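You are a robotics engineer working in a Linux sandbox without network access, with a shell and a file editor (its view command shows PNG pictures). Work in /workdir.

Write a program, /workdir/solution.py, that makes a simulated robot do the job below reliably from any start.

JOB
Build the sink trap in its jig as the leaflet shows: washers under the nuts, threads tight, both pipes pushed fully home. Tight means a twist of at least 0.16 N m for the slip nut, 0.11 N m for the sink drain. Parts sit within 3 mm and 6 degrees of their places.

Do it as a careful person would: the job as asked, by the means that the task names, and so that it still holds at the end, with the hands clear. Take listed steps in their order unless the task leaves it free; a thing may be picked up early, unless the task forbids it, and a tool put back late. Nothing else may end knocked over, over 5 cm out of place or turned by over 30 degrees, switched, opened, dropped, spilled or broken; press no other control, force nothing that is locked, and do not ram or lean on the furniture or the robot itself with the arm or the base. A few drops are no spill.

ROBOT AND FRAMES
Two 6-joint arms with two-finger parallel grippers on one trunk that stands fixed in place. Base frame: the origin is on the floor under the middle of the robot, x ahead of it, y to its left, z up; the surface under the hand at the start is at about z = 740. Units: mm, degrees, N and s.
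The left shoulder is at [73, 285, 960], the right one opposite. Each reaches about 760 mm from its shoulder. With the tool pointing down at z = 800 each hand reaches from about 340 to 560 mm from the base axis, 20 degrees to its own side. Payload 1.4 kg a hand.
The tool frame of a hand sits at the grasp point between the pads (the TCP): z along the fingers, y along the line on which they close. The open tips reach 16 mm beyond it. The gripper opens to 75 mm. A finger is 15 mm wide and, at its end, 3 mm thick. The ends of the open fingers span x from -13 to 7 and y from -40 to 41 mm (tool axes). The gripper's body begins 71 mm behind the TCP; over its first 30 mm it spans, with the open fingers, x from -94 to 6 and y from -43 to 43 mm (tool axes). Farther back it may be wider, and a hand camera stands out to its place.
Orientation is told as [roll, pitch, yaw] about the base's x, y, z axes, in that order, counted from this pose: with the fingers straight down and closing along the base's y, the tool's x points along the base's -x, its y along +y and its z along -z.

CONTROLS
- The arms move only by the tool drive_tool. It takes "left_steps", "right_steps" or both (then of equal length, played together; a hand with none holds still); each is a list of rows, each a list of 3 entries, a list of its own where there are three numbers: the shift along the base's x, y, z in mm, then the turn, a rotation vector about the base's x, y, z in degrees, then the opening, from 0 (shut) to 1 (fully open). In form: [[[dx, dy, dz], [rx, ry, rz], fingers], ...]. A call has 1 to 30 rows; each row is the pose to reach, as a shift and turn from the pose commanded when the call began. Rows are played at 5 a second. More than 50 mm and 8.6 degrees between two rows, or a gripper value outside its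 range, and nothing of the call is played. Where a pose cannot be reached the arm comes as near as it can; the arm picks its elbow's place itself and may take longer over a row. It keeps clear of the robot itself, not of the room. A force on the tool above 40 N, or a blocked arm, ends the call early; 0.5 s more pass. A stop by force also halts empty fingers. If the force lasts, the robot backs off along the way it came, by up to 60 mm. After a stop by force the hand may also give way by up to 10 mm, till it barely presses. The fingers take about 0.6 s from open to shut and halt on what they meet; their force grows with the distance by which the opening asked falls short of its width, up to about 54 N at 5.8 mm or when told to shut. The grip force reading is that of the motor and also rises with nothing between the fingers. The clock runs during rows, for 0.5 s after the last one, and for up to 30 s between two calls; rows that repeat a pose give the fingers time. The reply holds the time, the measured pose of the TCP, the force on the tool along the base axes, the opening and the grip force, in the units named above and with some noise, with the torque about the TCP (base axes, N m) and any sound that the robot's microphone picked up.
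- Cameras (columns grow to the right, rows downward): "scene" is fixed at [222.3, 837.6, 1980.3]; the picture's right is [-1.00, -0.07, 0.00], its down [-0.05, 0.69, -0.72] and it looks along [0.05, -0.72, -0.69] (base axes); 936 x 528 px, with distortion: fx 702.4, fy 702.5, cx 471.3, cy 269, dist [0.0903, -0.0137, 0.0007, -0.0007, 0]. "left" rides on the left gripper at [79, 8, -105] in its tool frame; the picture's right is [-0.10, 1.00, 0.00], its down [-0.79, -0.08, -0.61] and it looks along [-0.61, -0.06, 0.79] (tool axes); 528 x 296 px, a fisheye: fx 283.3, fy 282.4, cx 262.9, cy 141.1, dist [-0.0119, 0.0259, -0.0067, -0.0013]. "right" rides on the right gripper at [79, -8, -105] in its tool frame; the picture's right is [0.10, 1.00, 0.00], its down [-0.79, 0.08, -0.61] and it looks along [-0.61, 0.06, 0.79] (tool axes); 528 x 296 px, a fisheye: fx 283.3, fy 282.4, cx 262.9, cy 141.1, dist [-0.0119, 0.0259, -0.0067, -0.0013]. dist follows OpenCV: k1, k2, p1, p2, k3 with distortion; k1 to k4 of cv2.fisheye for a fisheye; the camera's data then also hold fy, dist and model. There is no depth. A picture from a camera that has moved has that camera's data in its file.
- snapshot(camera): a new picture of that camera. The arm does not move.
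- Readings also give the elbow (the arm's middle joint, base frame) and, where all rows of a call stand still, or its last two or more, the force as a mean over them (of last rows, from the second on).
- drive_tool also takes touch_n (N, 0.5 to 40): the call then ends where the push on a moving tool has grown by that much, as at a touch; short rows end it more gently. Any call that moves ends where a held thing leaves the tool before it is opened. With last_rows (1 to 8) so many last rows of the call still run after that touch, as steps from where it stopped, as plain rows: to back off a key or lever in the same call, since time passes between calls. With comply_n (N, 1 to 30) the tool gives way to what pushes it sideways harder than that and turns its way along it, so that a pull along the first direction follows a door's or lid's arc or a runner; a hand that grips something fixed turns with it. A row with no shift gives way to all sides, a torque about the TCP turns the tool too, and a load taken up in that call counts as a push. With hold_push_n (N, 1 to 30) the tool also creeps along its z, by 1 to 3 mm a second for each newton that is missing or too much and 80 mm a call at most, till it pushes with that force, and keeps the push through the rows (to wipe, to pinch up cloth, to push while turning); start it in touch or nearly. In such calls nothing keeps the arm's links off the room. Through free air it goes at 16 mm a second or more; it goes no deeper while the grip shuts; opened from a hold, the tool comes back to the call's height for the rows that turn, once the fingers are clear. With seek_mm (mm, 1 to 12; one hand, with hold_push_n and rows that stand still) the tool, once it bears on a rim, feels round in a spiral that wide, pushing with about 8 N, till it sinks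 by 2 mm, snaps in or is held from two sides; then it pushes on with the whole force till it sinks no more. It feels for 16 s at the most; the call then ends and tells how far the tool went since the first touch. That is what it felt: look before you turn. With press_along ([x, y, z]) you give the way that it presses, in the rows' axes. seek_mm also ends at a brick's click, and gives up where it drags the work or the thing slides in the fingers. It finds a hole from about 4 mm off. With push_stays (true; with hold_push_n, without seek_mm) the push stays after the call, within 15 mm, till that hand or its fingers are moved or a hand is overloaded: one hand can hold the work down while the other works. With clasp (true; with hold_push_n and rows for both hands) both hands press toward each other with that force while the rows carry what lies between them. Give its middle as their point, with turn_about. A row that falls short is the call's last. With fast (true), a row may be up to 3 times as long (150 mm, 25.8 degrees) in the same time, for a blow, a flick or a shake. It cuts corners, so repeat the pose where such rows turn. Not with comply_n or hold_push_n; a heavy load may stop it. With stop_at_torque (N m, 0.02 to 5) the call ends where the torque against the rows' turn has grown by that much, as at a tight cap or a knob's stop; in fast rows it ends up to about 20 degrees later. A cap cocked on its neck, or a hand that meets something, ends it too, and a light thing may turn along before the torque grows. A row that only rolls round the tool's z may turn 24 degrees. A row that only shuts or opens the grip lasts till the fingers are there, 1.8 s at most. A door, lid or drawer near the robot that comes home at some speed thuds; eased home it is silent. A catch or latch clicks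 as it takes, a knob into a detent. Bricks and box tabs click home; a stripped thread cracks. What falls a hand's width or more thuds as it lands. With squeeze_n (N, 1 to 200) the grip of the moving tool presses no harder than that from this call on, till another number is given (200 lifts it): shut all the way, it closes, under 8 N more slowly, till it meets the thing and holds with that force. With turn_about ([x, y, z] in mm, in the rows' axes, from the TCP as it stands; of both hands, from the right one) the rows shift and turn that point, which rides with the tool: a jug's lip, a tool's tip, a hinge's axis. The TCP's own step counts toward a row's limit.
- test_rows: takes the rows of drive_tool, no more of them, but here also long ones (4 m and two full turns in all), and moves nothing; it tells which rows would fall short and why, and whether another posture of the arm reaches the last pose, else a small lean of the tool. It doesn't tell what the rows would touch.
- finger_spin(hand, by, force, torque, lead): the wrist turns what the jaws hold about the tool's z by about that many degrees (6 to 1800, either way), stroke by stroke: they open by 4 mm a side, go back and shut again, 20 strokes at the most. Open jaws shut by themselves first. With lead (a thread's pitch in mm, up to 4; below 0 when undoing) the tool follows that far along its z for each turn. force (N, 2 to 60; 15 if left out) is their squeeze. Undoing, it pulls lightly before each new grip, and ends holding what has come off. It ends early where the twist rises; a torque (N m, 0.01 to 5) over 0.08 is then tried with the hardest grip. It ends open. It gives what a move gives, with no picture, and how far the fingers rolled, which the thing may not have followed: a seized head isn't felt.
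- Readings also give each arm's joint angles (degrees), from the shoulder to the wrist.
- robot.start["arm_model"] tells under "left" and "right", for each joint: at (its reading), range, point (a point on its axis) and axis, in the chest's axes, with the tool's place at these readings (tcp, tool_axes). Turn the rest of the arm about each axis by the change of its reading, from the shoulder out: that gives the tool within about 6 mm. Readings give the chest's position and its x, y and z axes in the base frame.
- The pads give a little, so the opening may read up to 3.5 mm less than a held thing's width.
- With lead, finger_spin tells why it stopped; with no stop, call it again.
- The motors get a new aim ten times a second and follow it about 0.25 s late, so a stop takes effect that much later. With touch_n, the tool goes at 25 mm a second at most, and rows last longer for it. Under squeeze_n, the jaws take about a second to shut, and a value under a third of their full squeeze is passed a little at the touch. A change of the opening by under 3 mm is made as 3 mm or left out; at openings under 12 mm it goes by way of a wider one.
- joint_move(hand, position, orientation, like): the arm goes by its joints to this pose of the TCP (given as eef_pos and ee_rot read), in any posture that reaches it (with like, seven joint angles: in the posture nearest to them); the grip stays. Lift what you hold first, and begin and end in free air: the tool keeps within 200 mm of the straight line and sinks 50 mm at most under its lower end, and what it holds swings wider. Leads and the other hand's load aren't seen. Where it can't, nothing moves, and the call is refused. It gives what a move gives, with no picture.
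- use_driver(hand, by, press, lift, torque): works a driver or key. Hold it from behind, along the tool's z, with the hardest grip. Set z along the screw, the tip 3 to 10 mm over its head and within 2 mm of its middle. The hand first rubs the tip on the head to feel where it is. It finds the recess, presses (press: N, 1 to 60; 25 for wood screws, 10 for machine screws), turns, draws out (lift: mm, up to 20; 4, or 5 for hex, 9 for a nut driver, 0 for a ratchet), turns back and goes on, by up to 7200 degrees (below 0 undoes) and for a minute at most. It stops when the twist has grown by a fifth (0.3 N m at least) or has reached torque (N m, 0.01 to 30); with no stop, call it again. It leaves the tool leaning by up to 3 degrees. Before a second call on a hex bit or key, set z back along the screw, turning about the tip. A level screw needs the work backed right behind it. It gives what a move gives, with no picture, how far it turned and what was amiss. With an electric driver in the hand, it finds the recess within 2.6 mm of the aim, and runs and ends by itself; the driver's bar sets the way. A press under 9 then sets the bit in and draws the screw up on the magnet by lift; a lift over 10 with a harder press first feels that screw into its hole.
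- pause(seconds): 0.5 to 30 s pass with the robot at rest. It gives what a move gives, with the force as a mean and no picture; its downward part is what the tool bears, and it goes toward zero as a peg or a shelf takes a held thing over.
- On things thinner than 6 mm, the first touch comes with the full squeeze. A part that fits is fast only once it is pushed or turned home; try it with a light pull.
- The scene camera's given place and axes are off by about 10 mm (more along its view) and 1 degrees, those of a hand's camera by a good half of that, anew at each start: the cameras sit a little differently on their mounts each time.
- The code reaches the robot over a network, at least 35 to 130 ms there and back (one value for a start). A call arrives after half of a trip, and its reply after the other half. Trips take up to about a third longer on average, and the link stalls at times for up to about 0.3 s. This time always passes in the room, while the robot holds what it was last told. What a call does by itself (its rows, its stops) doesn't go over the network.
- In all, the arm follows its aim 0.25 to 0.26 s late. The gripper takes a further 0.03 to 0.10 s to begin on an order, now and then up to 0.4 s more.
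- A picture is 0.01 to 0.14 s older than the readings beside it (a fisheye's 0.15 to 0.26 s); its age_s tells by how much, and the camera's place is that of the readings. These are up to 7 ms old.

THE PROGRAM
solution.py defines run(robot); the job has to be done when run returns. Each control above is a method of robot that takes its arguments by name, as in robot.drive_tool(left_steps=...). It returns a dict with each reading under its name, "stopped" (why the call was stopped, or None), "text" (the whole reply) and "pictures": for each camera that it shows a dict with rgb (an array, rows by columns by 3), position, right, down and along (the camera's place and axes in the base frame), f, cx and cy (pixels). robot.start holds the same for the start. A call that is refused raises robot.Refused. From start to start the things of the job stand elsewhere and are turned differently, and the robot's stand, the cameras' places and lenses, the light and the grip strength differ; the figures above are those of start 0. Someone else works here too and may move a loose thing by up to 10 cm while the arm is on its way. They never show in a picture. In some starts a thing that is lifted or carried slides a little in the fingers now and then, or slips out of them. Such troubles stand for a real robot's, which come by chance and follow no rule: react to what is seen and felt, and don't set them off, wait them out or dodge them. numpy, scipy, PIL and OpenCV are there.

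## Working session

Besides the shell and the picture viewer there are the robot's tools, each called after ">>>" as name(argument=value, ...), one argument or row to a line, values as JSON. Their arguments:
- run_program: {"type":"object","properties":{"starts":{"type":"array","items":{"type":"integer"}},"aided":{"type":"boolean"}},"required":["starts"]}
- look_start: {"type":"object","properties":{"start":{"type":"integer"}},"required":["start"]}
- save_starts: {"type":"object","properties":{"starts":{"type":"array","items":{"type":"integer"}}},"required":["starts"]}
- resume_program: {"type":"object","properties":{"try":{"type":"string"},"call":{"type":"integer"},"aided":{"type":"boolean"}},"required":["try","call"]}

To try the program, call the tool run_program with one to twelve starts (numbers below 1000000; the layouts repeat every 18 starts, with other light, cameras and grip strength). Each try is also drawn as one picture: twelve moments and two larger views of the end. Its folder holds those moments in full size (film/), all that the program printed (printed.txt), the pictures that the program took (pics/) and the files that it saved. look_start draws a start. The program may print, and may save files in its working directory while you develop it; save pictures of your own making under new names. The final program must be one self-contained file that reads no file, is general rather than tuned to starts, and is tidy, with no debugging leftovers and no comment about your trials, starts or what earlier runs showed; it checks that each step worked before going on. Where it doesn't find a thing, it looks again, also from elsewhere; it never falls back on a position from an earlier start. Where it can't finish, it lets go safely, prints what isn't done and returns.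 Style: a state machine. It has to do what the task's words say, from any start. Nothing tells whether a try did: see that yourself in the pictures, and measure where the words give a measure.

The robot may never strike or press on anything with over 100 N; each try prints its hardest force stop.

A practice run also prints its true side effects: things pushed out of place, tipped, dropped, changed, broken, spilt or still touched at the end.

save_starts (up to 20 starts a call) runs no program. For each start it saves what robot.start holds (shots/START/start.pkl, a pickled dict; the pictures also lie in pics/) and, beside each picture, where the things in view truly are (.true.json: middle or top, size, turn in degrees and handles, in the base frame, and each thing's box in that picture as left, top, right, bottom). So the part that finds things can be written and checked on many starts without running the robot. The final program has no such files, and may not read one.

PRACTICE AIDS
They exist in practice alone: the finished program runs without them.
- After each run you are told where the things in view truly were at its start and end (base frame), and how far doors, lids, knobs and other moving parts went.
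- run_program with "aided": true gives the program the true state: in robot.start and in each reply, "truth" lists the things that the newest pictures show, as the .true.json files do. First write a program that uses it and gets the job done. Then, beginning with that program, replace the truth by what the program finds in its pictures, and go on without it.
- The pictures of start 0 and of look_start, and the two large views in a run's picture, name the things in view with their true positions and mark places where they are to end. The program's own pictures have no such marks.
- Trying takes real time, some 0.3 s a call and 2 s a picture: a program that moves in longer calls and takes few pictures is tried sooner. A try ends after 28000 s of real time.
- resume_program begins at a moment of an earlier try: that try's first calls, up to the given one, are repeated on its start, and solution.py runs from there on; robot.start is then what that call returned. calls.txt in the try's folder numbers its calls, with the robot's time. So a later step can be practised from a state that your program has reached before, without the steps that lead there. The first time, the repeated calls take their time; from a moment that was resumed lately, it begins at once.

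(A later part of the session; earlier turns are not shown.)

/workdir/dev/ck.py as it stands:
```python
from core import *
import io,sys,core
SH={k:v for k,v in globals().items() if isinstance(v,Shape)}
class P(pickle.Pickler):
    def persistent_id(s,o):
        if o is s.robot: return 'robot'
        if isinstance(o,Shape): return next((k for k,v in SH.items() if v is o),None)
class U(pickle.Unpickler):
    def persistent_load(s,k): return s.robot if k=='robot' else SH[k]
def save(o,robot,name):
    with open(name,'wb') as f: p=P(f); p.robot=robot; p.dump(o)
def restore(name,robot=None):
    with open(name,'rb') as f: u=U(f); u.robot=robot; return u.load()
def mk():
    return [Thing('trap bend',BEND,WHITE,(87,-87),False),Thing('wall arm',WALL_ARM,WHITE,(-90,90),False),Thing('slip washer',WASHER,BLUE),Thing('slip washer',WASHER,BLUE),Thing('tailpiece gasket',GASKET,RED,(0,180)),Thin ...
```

```bash
cd /workdir; ls -la . src dev; wc -l src/*.py; cat solution.py
```

```text
.:
total 36
drwxr-xr-x  8 agent agent 4096 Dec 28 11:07 .
drwxr-xr-x 22 root  root  4096 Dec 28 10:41 ..
drwxr-xr-x  3 agent agent 4096 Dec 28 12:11 dev
drwxr-xr-x  2 agent agent 4096 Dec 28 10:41 pics
drwxr-xr-x 40 agent agent 4096 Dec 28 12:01 runs
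drwxr-xr-x 38 agent agent 4096 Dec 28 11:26 shots
-rw-r--r--  1 agent agent  898 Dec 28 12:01 solution.py
drwxr-xr-x  2 agent agent 4096 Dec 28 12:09 src
drwxr-xr-x  3 agent agent 4096 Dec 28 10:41 start0

dev:
total 16360
drwxr-xr-x 3 agent agent    4096 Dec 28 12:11 .
drwxr-xr-x 8 agent agent    4096 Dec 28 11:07 ..
drwxr-xr-x 2 agent agent    4096 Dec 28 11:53 __pycache__
-rw-r--r-- 1 agent agent    2611 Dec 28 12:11 a.txt
-rw-r--r-- 1 agent agent    1716 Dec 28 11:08 arm1.py
-rw-r--r-- 1 agent agent     895 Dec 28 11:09 arm2.py
-rw-r--r-- 1 agent agent     374 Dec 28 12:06 b.txt
-rw-r--r-- 1 agent agent     960 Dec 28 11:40 cache0.pkl
-rw-r--r-- 1 agent agent     960 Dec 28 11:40 cache1.pkl
-rw-r--r-- 1 agent agent     960 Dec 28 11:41 cache10.pkl
-rw-r--r-- 1 agent agent     960 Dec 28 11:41 cache11.pkl
-rw-r--r-- 1 agent agent     960 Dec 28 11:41 cache12.pkl
-rw-r--r-- 1 agent agent     960 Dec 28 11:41 cache13.pkl
-rw-r--r-- 1 agent agent     960 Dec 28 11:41 cache14.pkl
-rw-r--r-- 1 agent agent     960 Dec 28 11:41 cache15.pkl
-rw-r--r-- 1 agent agent     960 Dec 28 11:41 cache16.pkl
-rw-r--r-- 1 agent agent     960 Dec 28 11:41 cache17.pkl
-rw-r--r-- 1 agent agent     960 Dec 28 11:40 cache2.pkl
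-rw-r--r-- 1 agent agent     960 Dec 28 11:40 cache3.pkl
-rw-r--r-- 1 agent agent     960 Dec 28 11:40 cache4.pkl
-rw-r--r-- 1 agent agent     960 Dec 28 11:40 cache5.pkl
-rw-r--r-- 1 agent agent     960 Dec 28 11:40 cache6.pkl
-rw-r--r-- 1 agent agent     960 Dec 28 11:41 cache7.pkl
-rw-r--r-- 1 agent agent     960 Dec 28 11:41 cache8.pkl
-rw-r--r-- 1 agent agent     960 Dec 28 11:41 cache9.pkl
-rw-r--r-- 1 agent agent     567 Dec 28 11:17 cal7.pkl
-rw-r--r-- 1 agent agent    3471 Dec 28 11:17 cal7.py
-rw-r--r-- 1 agent agent     818 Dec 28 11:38 cal8.py
-rw-r--r-- 1 agent agent    1054 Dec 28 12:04 ck.py
-rw-r--r-- 1 agent agent     945 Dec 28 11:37 col0.py
-rw-r--r-- 1 agent agent    2844 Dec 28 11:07 core.py
-rw-r--r-- 1 agent agent    1817 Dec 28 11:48 find0.py
-rw-r--r-- 1 agent agent    1347 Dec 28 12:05 find1.py
-rw-r--r-- 1 agent agent    6926 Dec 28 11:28 fing.pkl
-rw-r--r-- 1 agent agent     273 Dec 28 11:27 fing0.py
-rw-r--r-- 1 agent agent    4242 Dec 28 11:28 fing1.py
-rw-r--r-- 1 agent agent    1806 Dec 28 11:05 jig0.py
-rw-r--r-- 1 agent agent    2064 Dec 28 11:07 jig1.py
-rw-r--r-- 1 agent agent     227 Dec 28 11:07 jig2.py
-rw-r--r-- 1 agent agent    7802 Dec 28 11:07 jigT.pkl
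-rw-r--r-- 1 agent agent    7802 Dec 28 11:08 jigT2.pkl
-rw-r--r-- 1 agent agent    1623 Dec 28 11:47 leaf0.py
-rw-r--r-- 1 agent agent    4153 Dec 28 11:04 lib.py
-rw-r--r-- 1 agent agent     521 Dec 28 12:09 mkb.py
-rw-r--r-- 1 agent agent    1147 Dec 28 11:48 ortho0.py
-rw-r--r-- 1 agent agent     847 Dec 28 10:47 ov.py
-rw-r--r-- 1 agent agent 4511284 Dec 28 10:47 ov0.png
-rw-r--r-- 1 agent agent 4399383 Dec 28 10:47 ov1.png
-rw-r--r-- 1 agent agent 4579191 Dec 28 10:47 ov2.png
-rw-r--r-- 1 agent agent    3443 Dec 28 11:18 parts1.py
-rw-r--r-- 1 agent agent     584 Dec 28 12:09 plan0.py
-rw-r--r-- 1 agent agent  486941 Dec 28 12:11 plan15.pkl
-rw-r--r-- 1 agent agent  488066 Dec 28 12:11 plan17.pkl
-rw-r--r-- 1 agent agent  489836 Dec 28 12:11 plan2.pkl
-rw-r--r-- 1 agent agent  490293 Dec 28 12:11 plan7.pkl
-rw-r--r-- 1 agent agent  488832 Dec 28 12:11 plan9.pkl
-rw-r--r-- 1 agent agent     726 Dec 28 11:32 rec.py
-rw-r--r-- 1 agent agent     256 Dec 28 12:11 reg.py
-rw-r--r-- 1 agent agent    2213 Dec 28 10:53 rob.py
-rw-r--r-- 1 agent agent     561 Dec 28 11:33 survey0.py
-rw-r--r-- 1 agent agent     726 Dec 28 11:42 t1.py
-rw-r--r-- 1 agent agent    1211 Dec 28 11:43 t2.py
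-rw-r--r-- 1 agent agent     353 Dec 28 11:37 truth.py
-rw-r--r-- 1 agent agent  548982 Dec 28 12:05 v.png
-rw-r--r-- 1 agent agent     560 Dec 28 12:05 v1.py

src:
total 120
drwxr-xr-x 2 agent agent  4096 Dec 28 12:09 .
drwxr-xr-x 8 agent agent  4096 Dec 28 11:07 ..
-rw-r--r-- 1 agent agent  3446 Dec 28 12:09 a_geom.py
-rw-r--r-- 1 agent agent  8176 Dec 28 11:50 b_shapes.py
-rw-r--r-- 1 agent agent 10421 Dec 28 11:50 c_vision.py
-rw-r--r-- 1 agent agent  3219 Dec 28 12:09 d_hand.py
-rw-r--r-- 1 agent agent  4017 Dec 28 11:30 e_kin.py
-rw-r--r-- 1 agent agent 10113 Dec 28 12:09 f_arm.py
-rw-r--r-- 1 agent agent  3921 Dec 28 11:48 g_models.py
-rw-r--r-- 1 agent agent  5882 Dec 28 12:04 h_calibrate.py
-rw-r--r-- 1 agent agent 10327 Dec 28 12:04 i_find.py
-rw-r--r-- 1 agent agent  6166 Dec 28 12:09 j_space.py
-rw-r--r-- 1 agent agent  4348 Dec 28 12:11 k_parts.py
-rw-r--r-- 1 agent agent 15021 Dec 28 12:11 m_bench.py
-rw-r--r-- 1 agent agent 10155 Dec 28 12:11 n_route.py
  141 src/a_geom.py
  188 src/b_shapes.py
  209 src/c_vision.py
   57 src/d_hand.py
   82 src/e_kin.py
  208 src/f_arm.py
   62 src/g_models.py
  110 src/h_calibrate.py
  194 src/i_find.py
  132 src/j_space.py
   66 src/k_parts.py
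  280 src/m_bench.py
  167 src/n_route.py
 1896 total
import sys; sys.path.insert(0,'/workdir/dev')
from ck import *
def run(robot):
    b=Bench(robot)
    for a in sorted(b.arms,key=lambda a:abs(a.tool()[1,3])): a.jump(PARKED)
    o=restore('/workdir/runs/014_start7/bench.pkl',robot); b.jig.pose=o.jig.pose
    a=b.arms[1]; a.errors=o.arms[1].errors; a.seat=o.arms[1].seat
    A,B=np.array([44,37,82,29,99,10.]),np.array([38,63,30,69,88,20.]); a.jump(np.array([44,0,100,50,99,10.]))
    def res(p):
        T=inv(p.pose)@b.jig.pose; sup,s=sight_jig(p,[(U,((8,6,4),(3,2))) for U in slid(Outline(p,JIG,T,spacing=5),T,40,2)])
        return round(sup,2),difference(p.tool,b.jig.pose@inv(s.T)@inv(a.seat)).round(1)
    for q,pace in ((A,1),(B,1),(A,.5),(B,.3),(.8*B+.2*A,.3),(B,1)):
        s=a.follow([q,q],pace); p1=a.look(); q1=a.q; a.call('pause',seconds=1.5); p2=a.look()
        print(s,(a.command-q1).round(1),(a.q-q1).round(1),*res(p1),*res(p2))
```

```bash
cd /workdir; cat src/a_geom.py src/b_shapes.py src/c_vision.py
```

```text
import collections
import copy
import functools
import heapq
import itertools

import cv2
import numpy as np
from scipy.optimize import least_squares
from scipy.spatial import ConvexHull
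from scipy.spatial.distance import cdist
from scipy.spatial.transform import Rotation

cv2.setNumThreads(1)

# ---------------------------------------------------------------- geometry
# Lengths are mm, angles degrees, poses 4 x 4 matrices (or stacks of them).

TABLE_Z = 740.0
UP = np.array([0.0, 0.0, 1.0])
IDENTITY = np.eye(4)


def unit(v):
    v = np.asarray(v, float)
    return v / (np.linalg.norm(v, axis=-1, keepdims=True) + 1e-12)


def norm(v):
    return float(np.linalg.norm(v))


def wrap(angle):
    return (angle + 180.0) % 360.0 - 180.0


def heading(v):
    return float(np.degrees(np.arctan2(v[1], v[0])))


def angle_between(a, b):
    return float(np.degrees(np.arccos(np.clip(unit(a) @ unit(b), -1, 1))))


def identities(shape):
    T = np.empty(shape + (4, 4))
    T[...] = IDENTITY
    return T


def shift(x, y=None, z=None):
    v = np.asarray(x if y is None else (x, y, z), float)
    T = identities(v.shape[:-1])
    T[..., :3, 3] = v
    return T


def axis_turn(i, j, angle):
    angle = np.radians(angle)
    T = identities(np.shape(angle))
    T[..., i, i] = T[..., j, j] = np.cos(angle)
    T[..., j, i] = np.sin(angle)
    T[..., i, j] = -T[..., j, i]
    return T


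def rot_x(angle):
    return axis_turn(1, 2, angle)


def rot_y(angle):
    return axis_turn(2, 0, angle)


def rot_z(angle):
    return axis_turn(0, 1, angle)


def turn(vector):
    T = np.eye(4)
    T[:3, :3] = cv2.Rodrigues(np.radians(np.asarray(vector, float)))[0]
    return T


def turn_vector(T):
    return Rotation.from_matrix(T[:3, :3]).as_rotvec(degrees=True)


def nudge(v):
    """Pose from a shift (first three numbers) and a rotation vector (last three)."""
    T = turn(v[3:6])
    T[:3, 3] = v[:3]
    return T


def as_nudge(T):
    """Inverse of nudge, for turns well under 90 degrees."""
    v = (T[..., [2, 0, 1], [1, 2, 0]] - T[..., [1, 2, 0], [2, 0, 1]]) / 2
    sine = np.sqrt(np.sum(v * v, -1)) + 1e-12
    angle = np.degrees(np.arctan2(sine, (T[..., 0, 0] + T[..., 1, 1] + T[..., 2, 2] - 1) / 2))
    return np.concatenate([T[..., :3, 3], v * (angle / sine)[..., None]], -1)


def inv(T):
    back = identities(T.shape[:-2])
    back[..., :3, :3] = T[..., :3, :3].swapaxes(-1, -2)
    back[..., :3, 3:] = -back[..., :3, :3] @ T[..., :3, 3:]
    return back


def apply(T, points):
    """Points moved by one pose, or a list of points moved by each pose of a stack."""
    return np.asarray(points, float) @ T[..., :3, :3].swapaxes(-1, -2) + (T[:3, 3] if T.ndim == 2 else T[..., None, :3, 3])


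def about(point, T):
    """The turn T carried out about a point."""
    return shift(point) @ T @ shift(-np.asarray(point, float))


def swing(a, b):
    """The least turn that takes direction a to direction b."""
    axis = np.cross(unit(a), unit(b))
    if norm(axis) < 1e-9:
        axis = np.cross(a, [1.0, 0.1, 0.0])
    return turn(unit(axis) * angle_between(a, b))


def difference(A, B):
    """Shift and rotation vector, in base axes, that lead from pose A to pose B."""
    return np.concatenate([B[:3, 3] - A[:3, 3], turn_vector(B @ inv(A))])


def displaced(T, v):
    moved = turn(v[3:6]) @ T
    moved[:3, 3] = T[:3, 3] + v[:3]
    return moved


def blend(A, B, share):
    return displaced(A, difference(A, B) * share)


# ---------------------------------------------------------------- solids
# A solid gives signed distances, points spread over its surface, and the edges that a camera
# at `eye` could see, as points with their tangents, all in its own frame.

def line_edge(a, b, step):
    a, b = np.array(a, float), np.array(b, float)
    n = max(1, int(round(norm(b - a) / step)))
    return a + (b - a) * ((np.arange(n) + 0.5) / n)[:, None], np.tile(unit(b - a), (n, 1))


def circle_edge(radius, z, step):
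    a = np.linspace(0, 2 * np.pi, max(12, int(2 * np.pi * radius / step)), endpoint=False)
    c, s = np.cos(a), np.sin(a)
    return np.stack([radius * c, radius * s, z + 0 * a], 1), np.stack([-s, c, 0 * a], 1)


def join_edges(edges):
    edges = list(edges) + [(np.zeros((0, 3)), np.zeros((0, 3)))]
    return np.concatenate([e[0] for e in edges]), np.concatenate([e[1] for e in edges])


class Box:
    def __init__(self, low, high):
        low, high = np.minimum(low, high), np.maximum(low, high)
        self.middle, self.half = (low + high) / 2, (high - low) / 2

    def distance(self, P):
        d = np.abs(P - self.middle) - self.half
        x, y, z = d[..., 0], d[..., 1], d[..., 2]
        outside = np.sqrt(np.maximum(x, 0) ** 2 + np.maximum(y, 0) ** 2 + np.maximum(z, 0) ** 2)
        return outside + np.minimum(np.maximum(np.maximum(x, y), z), 0)

    def surface(self, step):
        sides = [np.linspace(-h, h, int(2 * h / step) + 2) for h in self.half]
        P = np.stack(np.meshgrid(*sides), -1).reshape(-1, 3)
        return self.middle + P[(np.abs(P) == self.half).any(1)]

    def edges(self, eye, step):
        return join_edges([])


class Balls:
    """Rows of x, y, z and radius; only good as an obstacle."""

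    def __init__(self, balls):
        self.balls = balls

    def distance(self, P):
        return (cdist(P.reshape(-1, 3), self.balls[:, :3]) - self.balls[:, 3]).min(1).reshape(P.shape[:-1])


class Lines:
    """Straight edges without a body of their own."""

    def __init__(self, *polylines):
        self.pairs = [(a, b) for line in polylines for a, b in zip(line, line[1:])]

    def distance(self, P):
        return 1e3

    def surface(self, step):
        return np.zeros((0, 3))

    def edges(self, eye, step):
        return join_edges(line_edge(a, b, step) for a, b in self.pairs)


class Turned:
    """A solid of revolution about z; the profile runs anticlockwise in (r, z)."""
    CELL, RIM = 0.1, 12.0

    def __init__(self, profile, rings):
        self.profile, self.rings = np.array(profile, float), rings
        self.low = np.array([0.0, self.profile[:, 1].min() - self.RIM])
        self.high = self.profile.max(0) + self.RIM
        width, height = ((self.high - self.low) / self.CELL).astype(int) + 1
        whole = self.profile.copy()
        whole[whole[:, 0] == 0, 0] = -1
        mask = np.zeros((height, width), np.uint8)
        cv2.fillPoly(mask, [np.round((whole - self.low) / self.CELL).astype(np.int32)], 1)
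        self.field = self.CELL * (cv2.distanceTransform(1 - mask, cv2.DIST_L2, 5)
                                  - cv2.distanceTransform(mask, cv2.DIST_L2, 5))

    def distance(self, P):
        r, z = np.hypot(P[..., 0], P[..., 1]), P[..., 2]
        rc, zc = np.minimum(r, self.high[0] - self.CELL), np.clip(z, self.low[1], self.high[1] - self.CELL)
        d = self.field[((zc - self.low[1]) / self.CELL + 0.5).astype(int), (rc / self.CELL + 0.5).astype(int)]
        return d + np.hypot(r - rc, z - zc)

    def surface(self, step):
        rings = [np.linspace(a, b, int(norm(b - a) / step) + 1, endpoint=False)
                 for a, b in zip(self.profile, np.roll(self.profile, -1, 0))]
        return np.vstack([circle_edge(r, z, step)[0] for r, z in np.vstack(rings)])

    def edges(self, eye, step):
        edges = [circle_edge(r, z, step) for r, z in self.rings]
        away, facing = np.hypot(eye[0], eye[1]) + 1e-9, np.arctan2(eye[1], eye[0])
        for (r0, z0), (r1, z1) in zip(self.profile, np.roll(self.profile, -1, 0)):
            if z1 - z0 < 1.0:
                continue
            cosine = (r0 - (r1 - r0) / (z1 - z0) * (z0 - eye[2])) / away
            if abs(cosine) < 1:
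                for a in (facing - np.arccos(cosine), facing + np.arccos(cosine)):
                    c, s = np.cos(a), np.sin(a)
                    edges.append(line_edge((r0 * c, r0 * s, z0), (r1 * c, r1 * s, z1), step))
        return join_edges(edges)


class Elbow:
    """A piece of tube bent about z, from angle 0 to `sweep`."""

    def __init__(self, bend, radius, sweep):
        self.bend, self.radius, self.sweep = bend, radius, np.radians(sweep)

    def distance(self, P):
        x, y = P[..., 0], P[..., 1]
        beyond = np.maximum(-y, y * np.cos(self.sweep) - x * np.sin(self.sweep))
        return np.maximum(np.hypot(np.hypot(x, y) - self.bend, P[..., 2]) - self.radius, beyond)

    def surface(self, step):
        section = apply(shift(self.bend, 0, 0) @ rot_x(90), circle_edge(self.radius, 0, step)[0])
        angles = np.linspace(0, np.degrees(self.sweep), int((self.bend + self.radius) * self.sweep / step) + 2)
        return apply(rot_z(angles), section).reshape(-1, 3)

    def edges(self, eye, step):
        n = max(4, int(self.bend * self.sweep / step))
        a = (np.arange(n + 1) + 0.5) * self.sweep / (n + 1)
        out = np.stack([np.cos(a), np.sin(a), 0 * a], 1)
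        u, v = out @ eye - self.bend, eye[2]
        cosine = self.radius / np.hypot(u, v)
        edges = []
        for side in (-1, 1):
            b = np.arctan2(v, u) + side * np.arccos(np.minimum(cosine, 1))
            P = out * (self.bend + self.radius * np.cos(b))[:, None] + UP * (self.radius * np.sin(b))[:, None]
            smooth = (cosine < 0.8) & (np.linalg.norm(np.gradient(P, axis=0), axis=1) < 2.5 * step)
            edges.append((P[smooth], unit(np.gradient(P, axis=0))[smooth]))
        return join_edges(edges)


class Shape:
    """Solids, each at its pose, within a bounding ball."""

    def __init__(self, solids, middle, radius, grain=0.8):
        self.solids = [s if isinstance(s, tuple) else (s, None) for s in solids]
        self.middle, self.radius, self.grain = np.array(middle, float), radius, grain
        self.surfaces = {}

    def distance(self, P):
        d = np.full(P.shape[:-1], 1e3)
        for solid, T in self.solids:
            d = np.minimum(d, solid.distance(P if T is None else apply(inv(T), P)))
        return d

    def surface(self, step):
        if step not in self.surfaces:
            P = np.vstack([solid.surface(step) if T is None else apply(T, solid.surface(step)) for solid, T in self.solids])
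            outermost = np.argsort(-np.linalg.norm(P - self.middle, axis=1))
            self.surfaces[step] = P[outermost[np.unique(np.round(P[outermost] / step), axis=0, return_index=True)[1]]]
        return self.surfaces[step]

    def edges(self, eye, step):
        edges = []
        for solid, T in self.solids:
            if T is None:
                edges.append(solid.edges(eye, step))
            else:
                P, along = solid.edges(apply(inv(T), eye), step)
                edges.append((apply(T, P), along @ T[:3, :3].T))
        return join_edges(edges)

    def hides(self, P, eye, margin=-0.25):
        """Which of the points this shape hides from the eye."""
        ray, length = unit(eye - P), np.linalg.norm(eye - P, axis=1)
        nearest = np.einsum('ij,ij->i', self.middle - P, ray)
        chord = self.radius ** 2 - (np.sum((self.middle - P) ** 2, 1) - nearest ** 2)
        half = np.sqrt(np.maximum(chord, 0))
        t, end = np.maximum(nearest - half, 0.6), np.minimum(nearest + half, length)
        hidden = np.zeros(len(P), bool)
        live = np.flatnonzero((chord > 0) & (t < end))
        strides = np.arange(6) * self.grain
        while len(live):
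            d = self.distance(P[live, None] + ray[live, None] * (t[live, None] + strides)[..., None])
            hidden[live] = d.min(1) < margin
            t[live] += strides[-1] + np.maximum(d[:, -1] - margin, self.grain)
            live = live[~hidden[live] & (t[live] < end[live])]
        return hidden


# ---------------------------------------------------------------- pictures and model fitting

class Picture:
    """One camera picture with its lens model and edge gradients."""

    def __init__(self, data):
        self.rgb = np.asarray(data['rgb'])
        self.height, self.width = self.rgb.shape[:2]
        self.focal = np.array([data['f'], data.get('fy', data['f'])], float)
        self.centre = np.array([data['cx'], data['cy']], float)
        self.dist = np.array(data.get('dist', np.zeros(5)), float)
        self.fisheye = data.get('model') == 'fisheye'
        u, _, vt = np.linalg.svd(np.array([data['right'], data['down'], data['along']], float).T)
        self.told = shift(data['position'])
        self.told[:3, :3] = u @ vt
        self.pose = self.told
        self.free = np.zeros((self.height, self.width), bool)
        self.free[2:-2, 2:-2] = True

    def project(self, X):
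        """Pixels of points given in the camera's frame."""
        k = self.dist
        if self.fisheye:
            r = np.hypot(X[..., 0], X[..., 1]) + 1e-9
            t = np.minimum(np.arctan2(r, X[..., 2]), 1.3)
            s = t * t
            scale = t * (1 + s * (k[0] + s * (k[1] + s * (k[2] + s * k[3])))) / r
            return X[..., :2] * scale[..., None] * self.focal + self.centre
        depth = np.maximum(X[..., 2], 0.4 * np.hypot(X[..., 0], X[..., 1]) + 1e-6)
        x, y = X[..., 0] / depth, X[..., 1] / depth
        s = x * x + y * y
        g = 1 + s * (k[0] + s * (k[1] + s * k[4]))
        return np.stack([x * g + 2 * k[2] * x * y + k[3] * (s + 2 * x * x),
                         y * g + k[2] * (s + 2 * y * y) + 2 * k[3] * x * y], -1) * self.focal + self.centre

    def pixels(self, P):
        return self.project(apply(inv(self.pose), P))

    def rays(self, uv):
        """Directions, in the camera's frame, through pixels."""
        uv = np.asarray(uv, float)
        K = np.array([[self.focal[0], 0, self.centre[0]], [0, self.focal[1], self.centre[1]], [0, 0, 1]])
        undistort = cv2.fisheye.undistortPoints if self.fisheye else cv2.undistortPoints
        n = undistort(uv.reshape(-1, 1, 2), K, self.dist).reshape(uv.shape)
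        return unit(np.concatenate([n, np.ones(n.shape[:-1] + (1,))], -1))

    def on_level(self, uv, z):
        ray = self.rays(uv) @ self.pose[:3, :3].T
        return self.pose[:3, 3] + ray * ((z - self.pose[2, 3]) / np.minimum(ray[..., 2], -0.02))[..., None]

    def shows(self, uv):
        i = np.round(uv).astype(int)
        return self.free[np.clip(i[..., 1], 0, self.height - 1), np.clip(i[..., 0], 0, self.width - 1)]

    def paint(self, image, corners, value):
        """Fill the place of a flat face, given in the camera's frame, in an image of this picture's size."""
        rim = np.linspace(corners, np.roll(corners, -1, 0), 7).swapaxes(0, 1).reshape(-1, 3)
        cv2.fillPoly(image, [np.round(self.project(rim)).astype(np.int32)], value)

    @functools.lru_cache(maxsize=8)
    def gradients(self):
        """Slopes of brightness and of two colour contrasts, and the local brightness to scale them by."""
        rgb = self.rgb.astype(np.float32)
        grey = rgb.mean(2)
        colour = np.dstack([rgb[..., 0] - rgb[..., 1], 0.6 * (rgb[..., 2] - rgb[..., :2].mean(2))])
        layers = np.dstack([cv2.GaussianBlur(grey, (0, 0), 0.6), 1.6 * cv2.GaussianBlur(colour, (0, 0), 0.9)])
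        return (cv2.Scharr(layers, -1, 1, 0) / 32, cv2.Scharr(layers, -1, 0, 1) / 32,
                cv2.GaussianBlur(grey, (0, 0), 4) + 0.3 * float(np.median(grey)) + 5)

    def edge_strength(self, uv, normal):
        """How strong an edge with these normals is at pixels uv (points by samples by 2)."""
        gx, gy, level = (sample(layer, uv) for layer in self.gradients())
        nx, ny = normal[:, 0, None, None], normal[:, 1, None, None]
        across, along = np.sum((gx * nx + gy * ny) ** 2, -1), np.sum((gy * nx - gx * ny) ** 2, -1)
        return np.sqrt(np.maximum(across - 2 * along, 0)), level


def sample(image, uv):
    uv = uv.astype(np.float32)
    return cv2.remap(image, uv[..., 0], uv[..., 1], cv2.INTER_LINEAR, borderMode=cv2.BORDER_REPLICATE)


class Outline:
    """The visible edges of a shape in one picture, to be matched with the picture's edges."""
    FAINT, CLEAR = 0.012, 0.05

    def __init__(self, picture, shape, T, others=(), spacing=3.0, mask=True):
        """T is the shape's pose in the camera's frame; others are (shape, pose in that frame)."""
        self.picture = picture
        eye = inv(T)[:3, 3]
        P, along = shape.edges(eye, spacing * norm(eye - shape.middle) / picture.focal[0])
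        uv = picture.project(apply(T, P))
        inside = np.all((uv > 2) & (uv < [picture.width - 3, picture.height - 3]), 1)
        self.masked = mask
        keep = (picture.shows(uv) if mask else inside) & (np.linalg.norm(np.cross(along, unit(eye - P)), axis=1) > 0.2)
        P, along = P[keep], along[keep]
        keep = ~shape.hides(P, eye)
        P, along = P[keep], along[keep]
        for other, U in others:
            keep = ~other.hides(apply(inv(U) @ T, P), inv(U)[:3, 3])
            P, along = P[keep], along[keep]
        self.points, self.along, self.count = P, along, len(P)

    def projected(self, T):
        uv = self.picture.project(apply(T, self.points))
        d = unit(self.picture.project(apply(T, self.points + 0.1 * self.along)) - uv)
        return uv, np.stack([d[:, 1], -d[:, 0]], 1)

    def match_at(self, T, offsets):
        """Mean edge match (0 to 1) of the outline when shifted by each of the pixel offsets."""
        uv, normal = self.projected(T)
        every = max(1, self.count // 150)
        uv, normal = uv[::every, None] + offsets, normal[::every]
        strength, level = self.picture.edge_strength(uv, normal)
        match = np.clip((strength / level - 0.5 * self.FAINT) / self.CLEAR, 0, 1) ** 0.7
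        return (np.where(self.picture.shows(uv), match, 0.15) if self.masked else match).mean(0)

    def seek(self, T, reach):
        """Find up to three picture edges near each outline point."""
        self.uv, self.normal = self.projected(T)
        steps = np.arange(-reach - 0.5, reach + 0.75, 0.5)
        spots = self.uv[:, None] + self.normal[:, None] * steps[:, None]
        side = np.stack([-self.normal[:, 1], self.normal[:, 0]], 1)[:, None]
        s, level = self.picture.edge_strength(spots, self.normal)
        s = (s + sum(self.picture.edge_strength(spots + k * side, self.normal)[0] for k in (-1.2, 1.2))) / 3
        a, b, c = s[:, :-2], s[:, 1:-1], s[:, 2:]
        peak = np.where((b > a) & (b >= c), b / level[:, 1:-1], 0)
        if self.masked:
            peak *= self.picture.shows(spots[:, 1:-1])
        place = steps[1:-1] + 0.25 * (c - a) / np.maximum(2 * b - a - c, 1e-6)
        best = np.argsort(-peak, 1)[:, :3]
        peak, self.found = np.take_along_axis(peak, best, 1), np.take_along_axis(place, best, 1)
        self.worth = np.clip((peak - self.FAINT) / self.CLEAR, 0, 1) ** 0.7 * (0.4 + 0.6 * peak / (peak[:, :1] + 1e-9))

    def errors(self, T, scale):
        """Distance of each point from its best edge, and the weight of that match."""
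        moved = np.sum((self.picture.project(apply(T, self.points)) - self.uv) * self.normal, 1)
        error = moved[:, None] - self.found
        weight = self.worth / (1 + (error / scale) ** 2) ** 2
        best = np.argmax(weight, 1)[:, None]
        return np.take_along_axis(error, best, 1)[:, 0], np.take_along_axis(weight, best, 1)[:, 0]

    def equations(self, T, scale):
        """Normal equations for a nudge of the shape in its own frame."""
        error, weight = self.errors(T, scale)
        X = apply(T, self.points)
        uv = self.picture.project(X)
        slope = np.stack([np.sum((self.picture.project(X + 0.01 * e) - uv) * self.normal, 1) for e in np.eye(3)], 1)
        slope = 100 * slope @ T[:3, :3]
        J = np.hstack([slope, np.radians(np.cross(self.points, slope))])
        weight = weight / (1.3 * max(scale, 1.0)) ** 2
        return J.T @ (J * weight[:, None]), J.T @ (error * weight)

    def support(self, T):
        """Share of the outline that lies on picture edges."""
        if self.count < 8:
            return 0.0
        self.seek(T, 2)
        error, weight = self.errors(T, 1.5)
        return float(np.mean((np.abs(error) < 1.2) & (weight > 0.1)))


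def fit(poses_of, outlines, spread, stages, x=None):
    """Find the numbers x, expected within `spread` of zero, for which poses_of(x) lays the outlines on the edges.

    Returns x and its information matrix.
    """
    prior = np.diag(1.0 / np.square(spread)) if np.ndim(spread) == 1 else spread
    x = np.zeros(len(prior)) if x is None else np.array(x, float)
    H = prior
    for reach in stages:
        poses = poses_of(x)
        chains = [np.zeros((6, len(x))) for _ in poses]
        for k in range(len(x)):
            for chain, T, U in zip(chains, poses, poses_of(x + 1e-3 * np.eye(len(x))[k])):
                chain[:, k] = 1e3 * as_nudge(inv(T) @ U)
        used = [i for i, outline in enumerate(outlines) if outline.count >= 8]
        for i in used:
            outlines[i].seek(poses[i], reach)
        for scale in (0.7 * reach, 0.5 * reach, 0.4 * reach):
            H, g = prior.copy(), prior @ x
            for i in used:
                A, b = outlines[i].equations(poses[i], scale)
                H += chains[i].T @ A @ chains[i]
                g += chains[i].T @ b
            x = x - np.linalg.solve(H, g)
            poses = poses_of(x)
    return x, H


def pixel_offsets(radius, step):
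    line = np.arange(-int(radius / step), int(radius / step) + 1) * step
    offsets = np.stack(np.meshgrid(line, line), -1).reshape(-1, 2).astype(float)
    return offsets[np.hypot(*offsets.T) <= radius + 1e-6]


def slid(outline, T, radius, count=1):
    """The best poses, best first, that result from sliding the outline over the picture by up to `radius` pixels."""
    offsets = pixel_offsets(radius, 1.5)
    match = outline.match_at(T, offsets) * (1 - 0.2 * (np.hypot(*offsets.T) / radius) ** 2)
    middle = outline.picture.project(apply(T, outline.points.mean(0)))
    poses = []
    for _ in range(count):
        best = offsets[np.argmax(match)]
        match[np.hypot(*(offsets - best).T) < 5] = -1
        poses.append(swing(*outline.picture.rays(np.array([middle, middle + best]))) @ T)
    return poses
```

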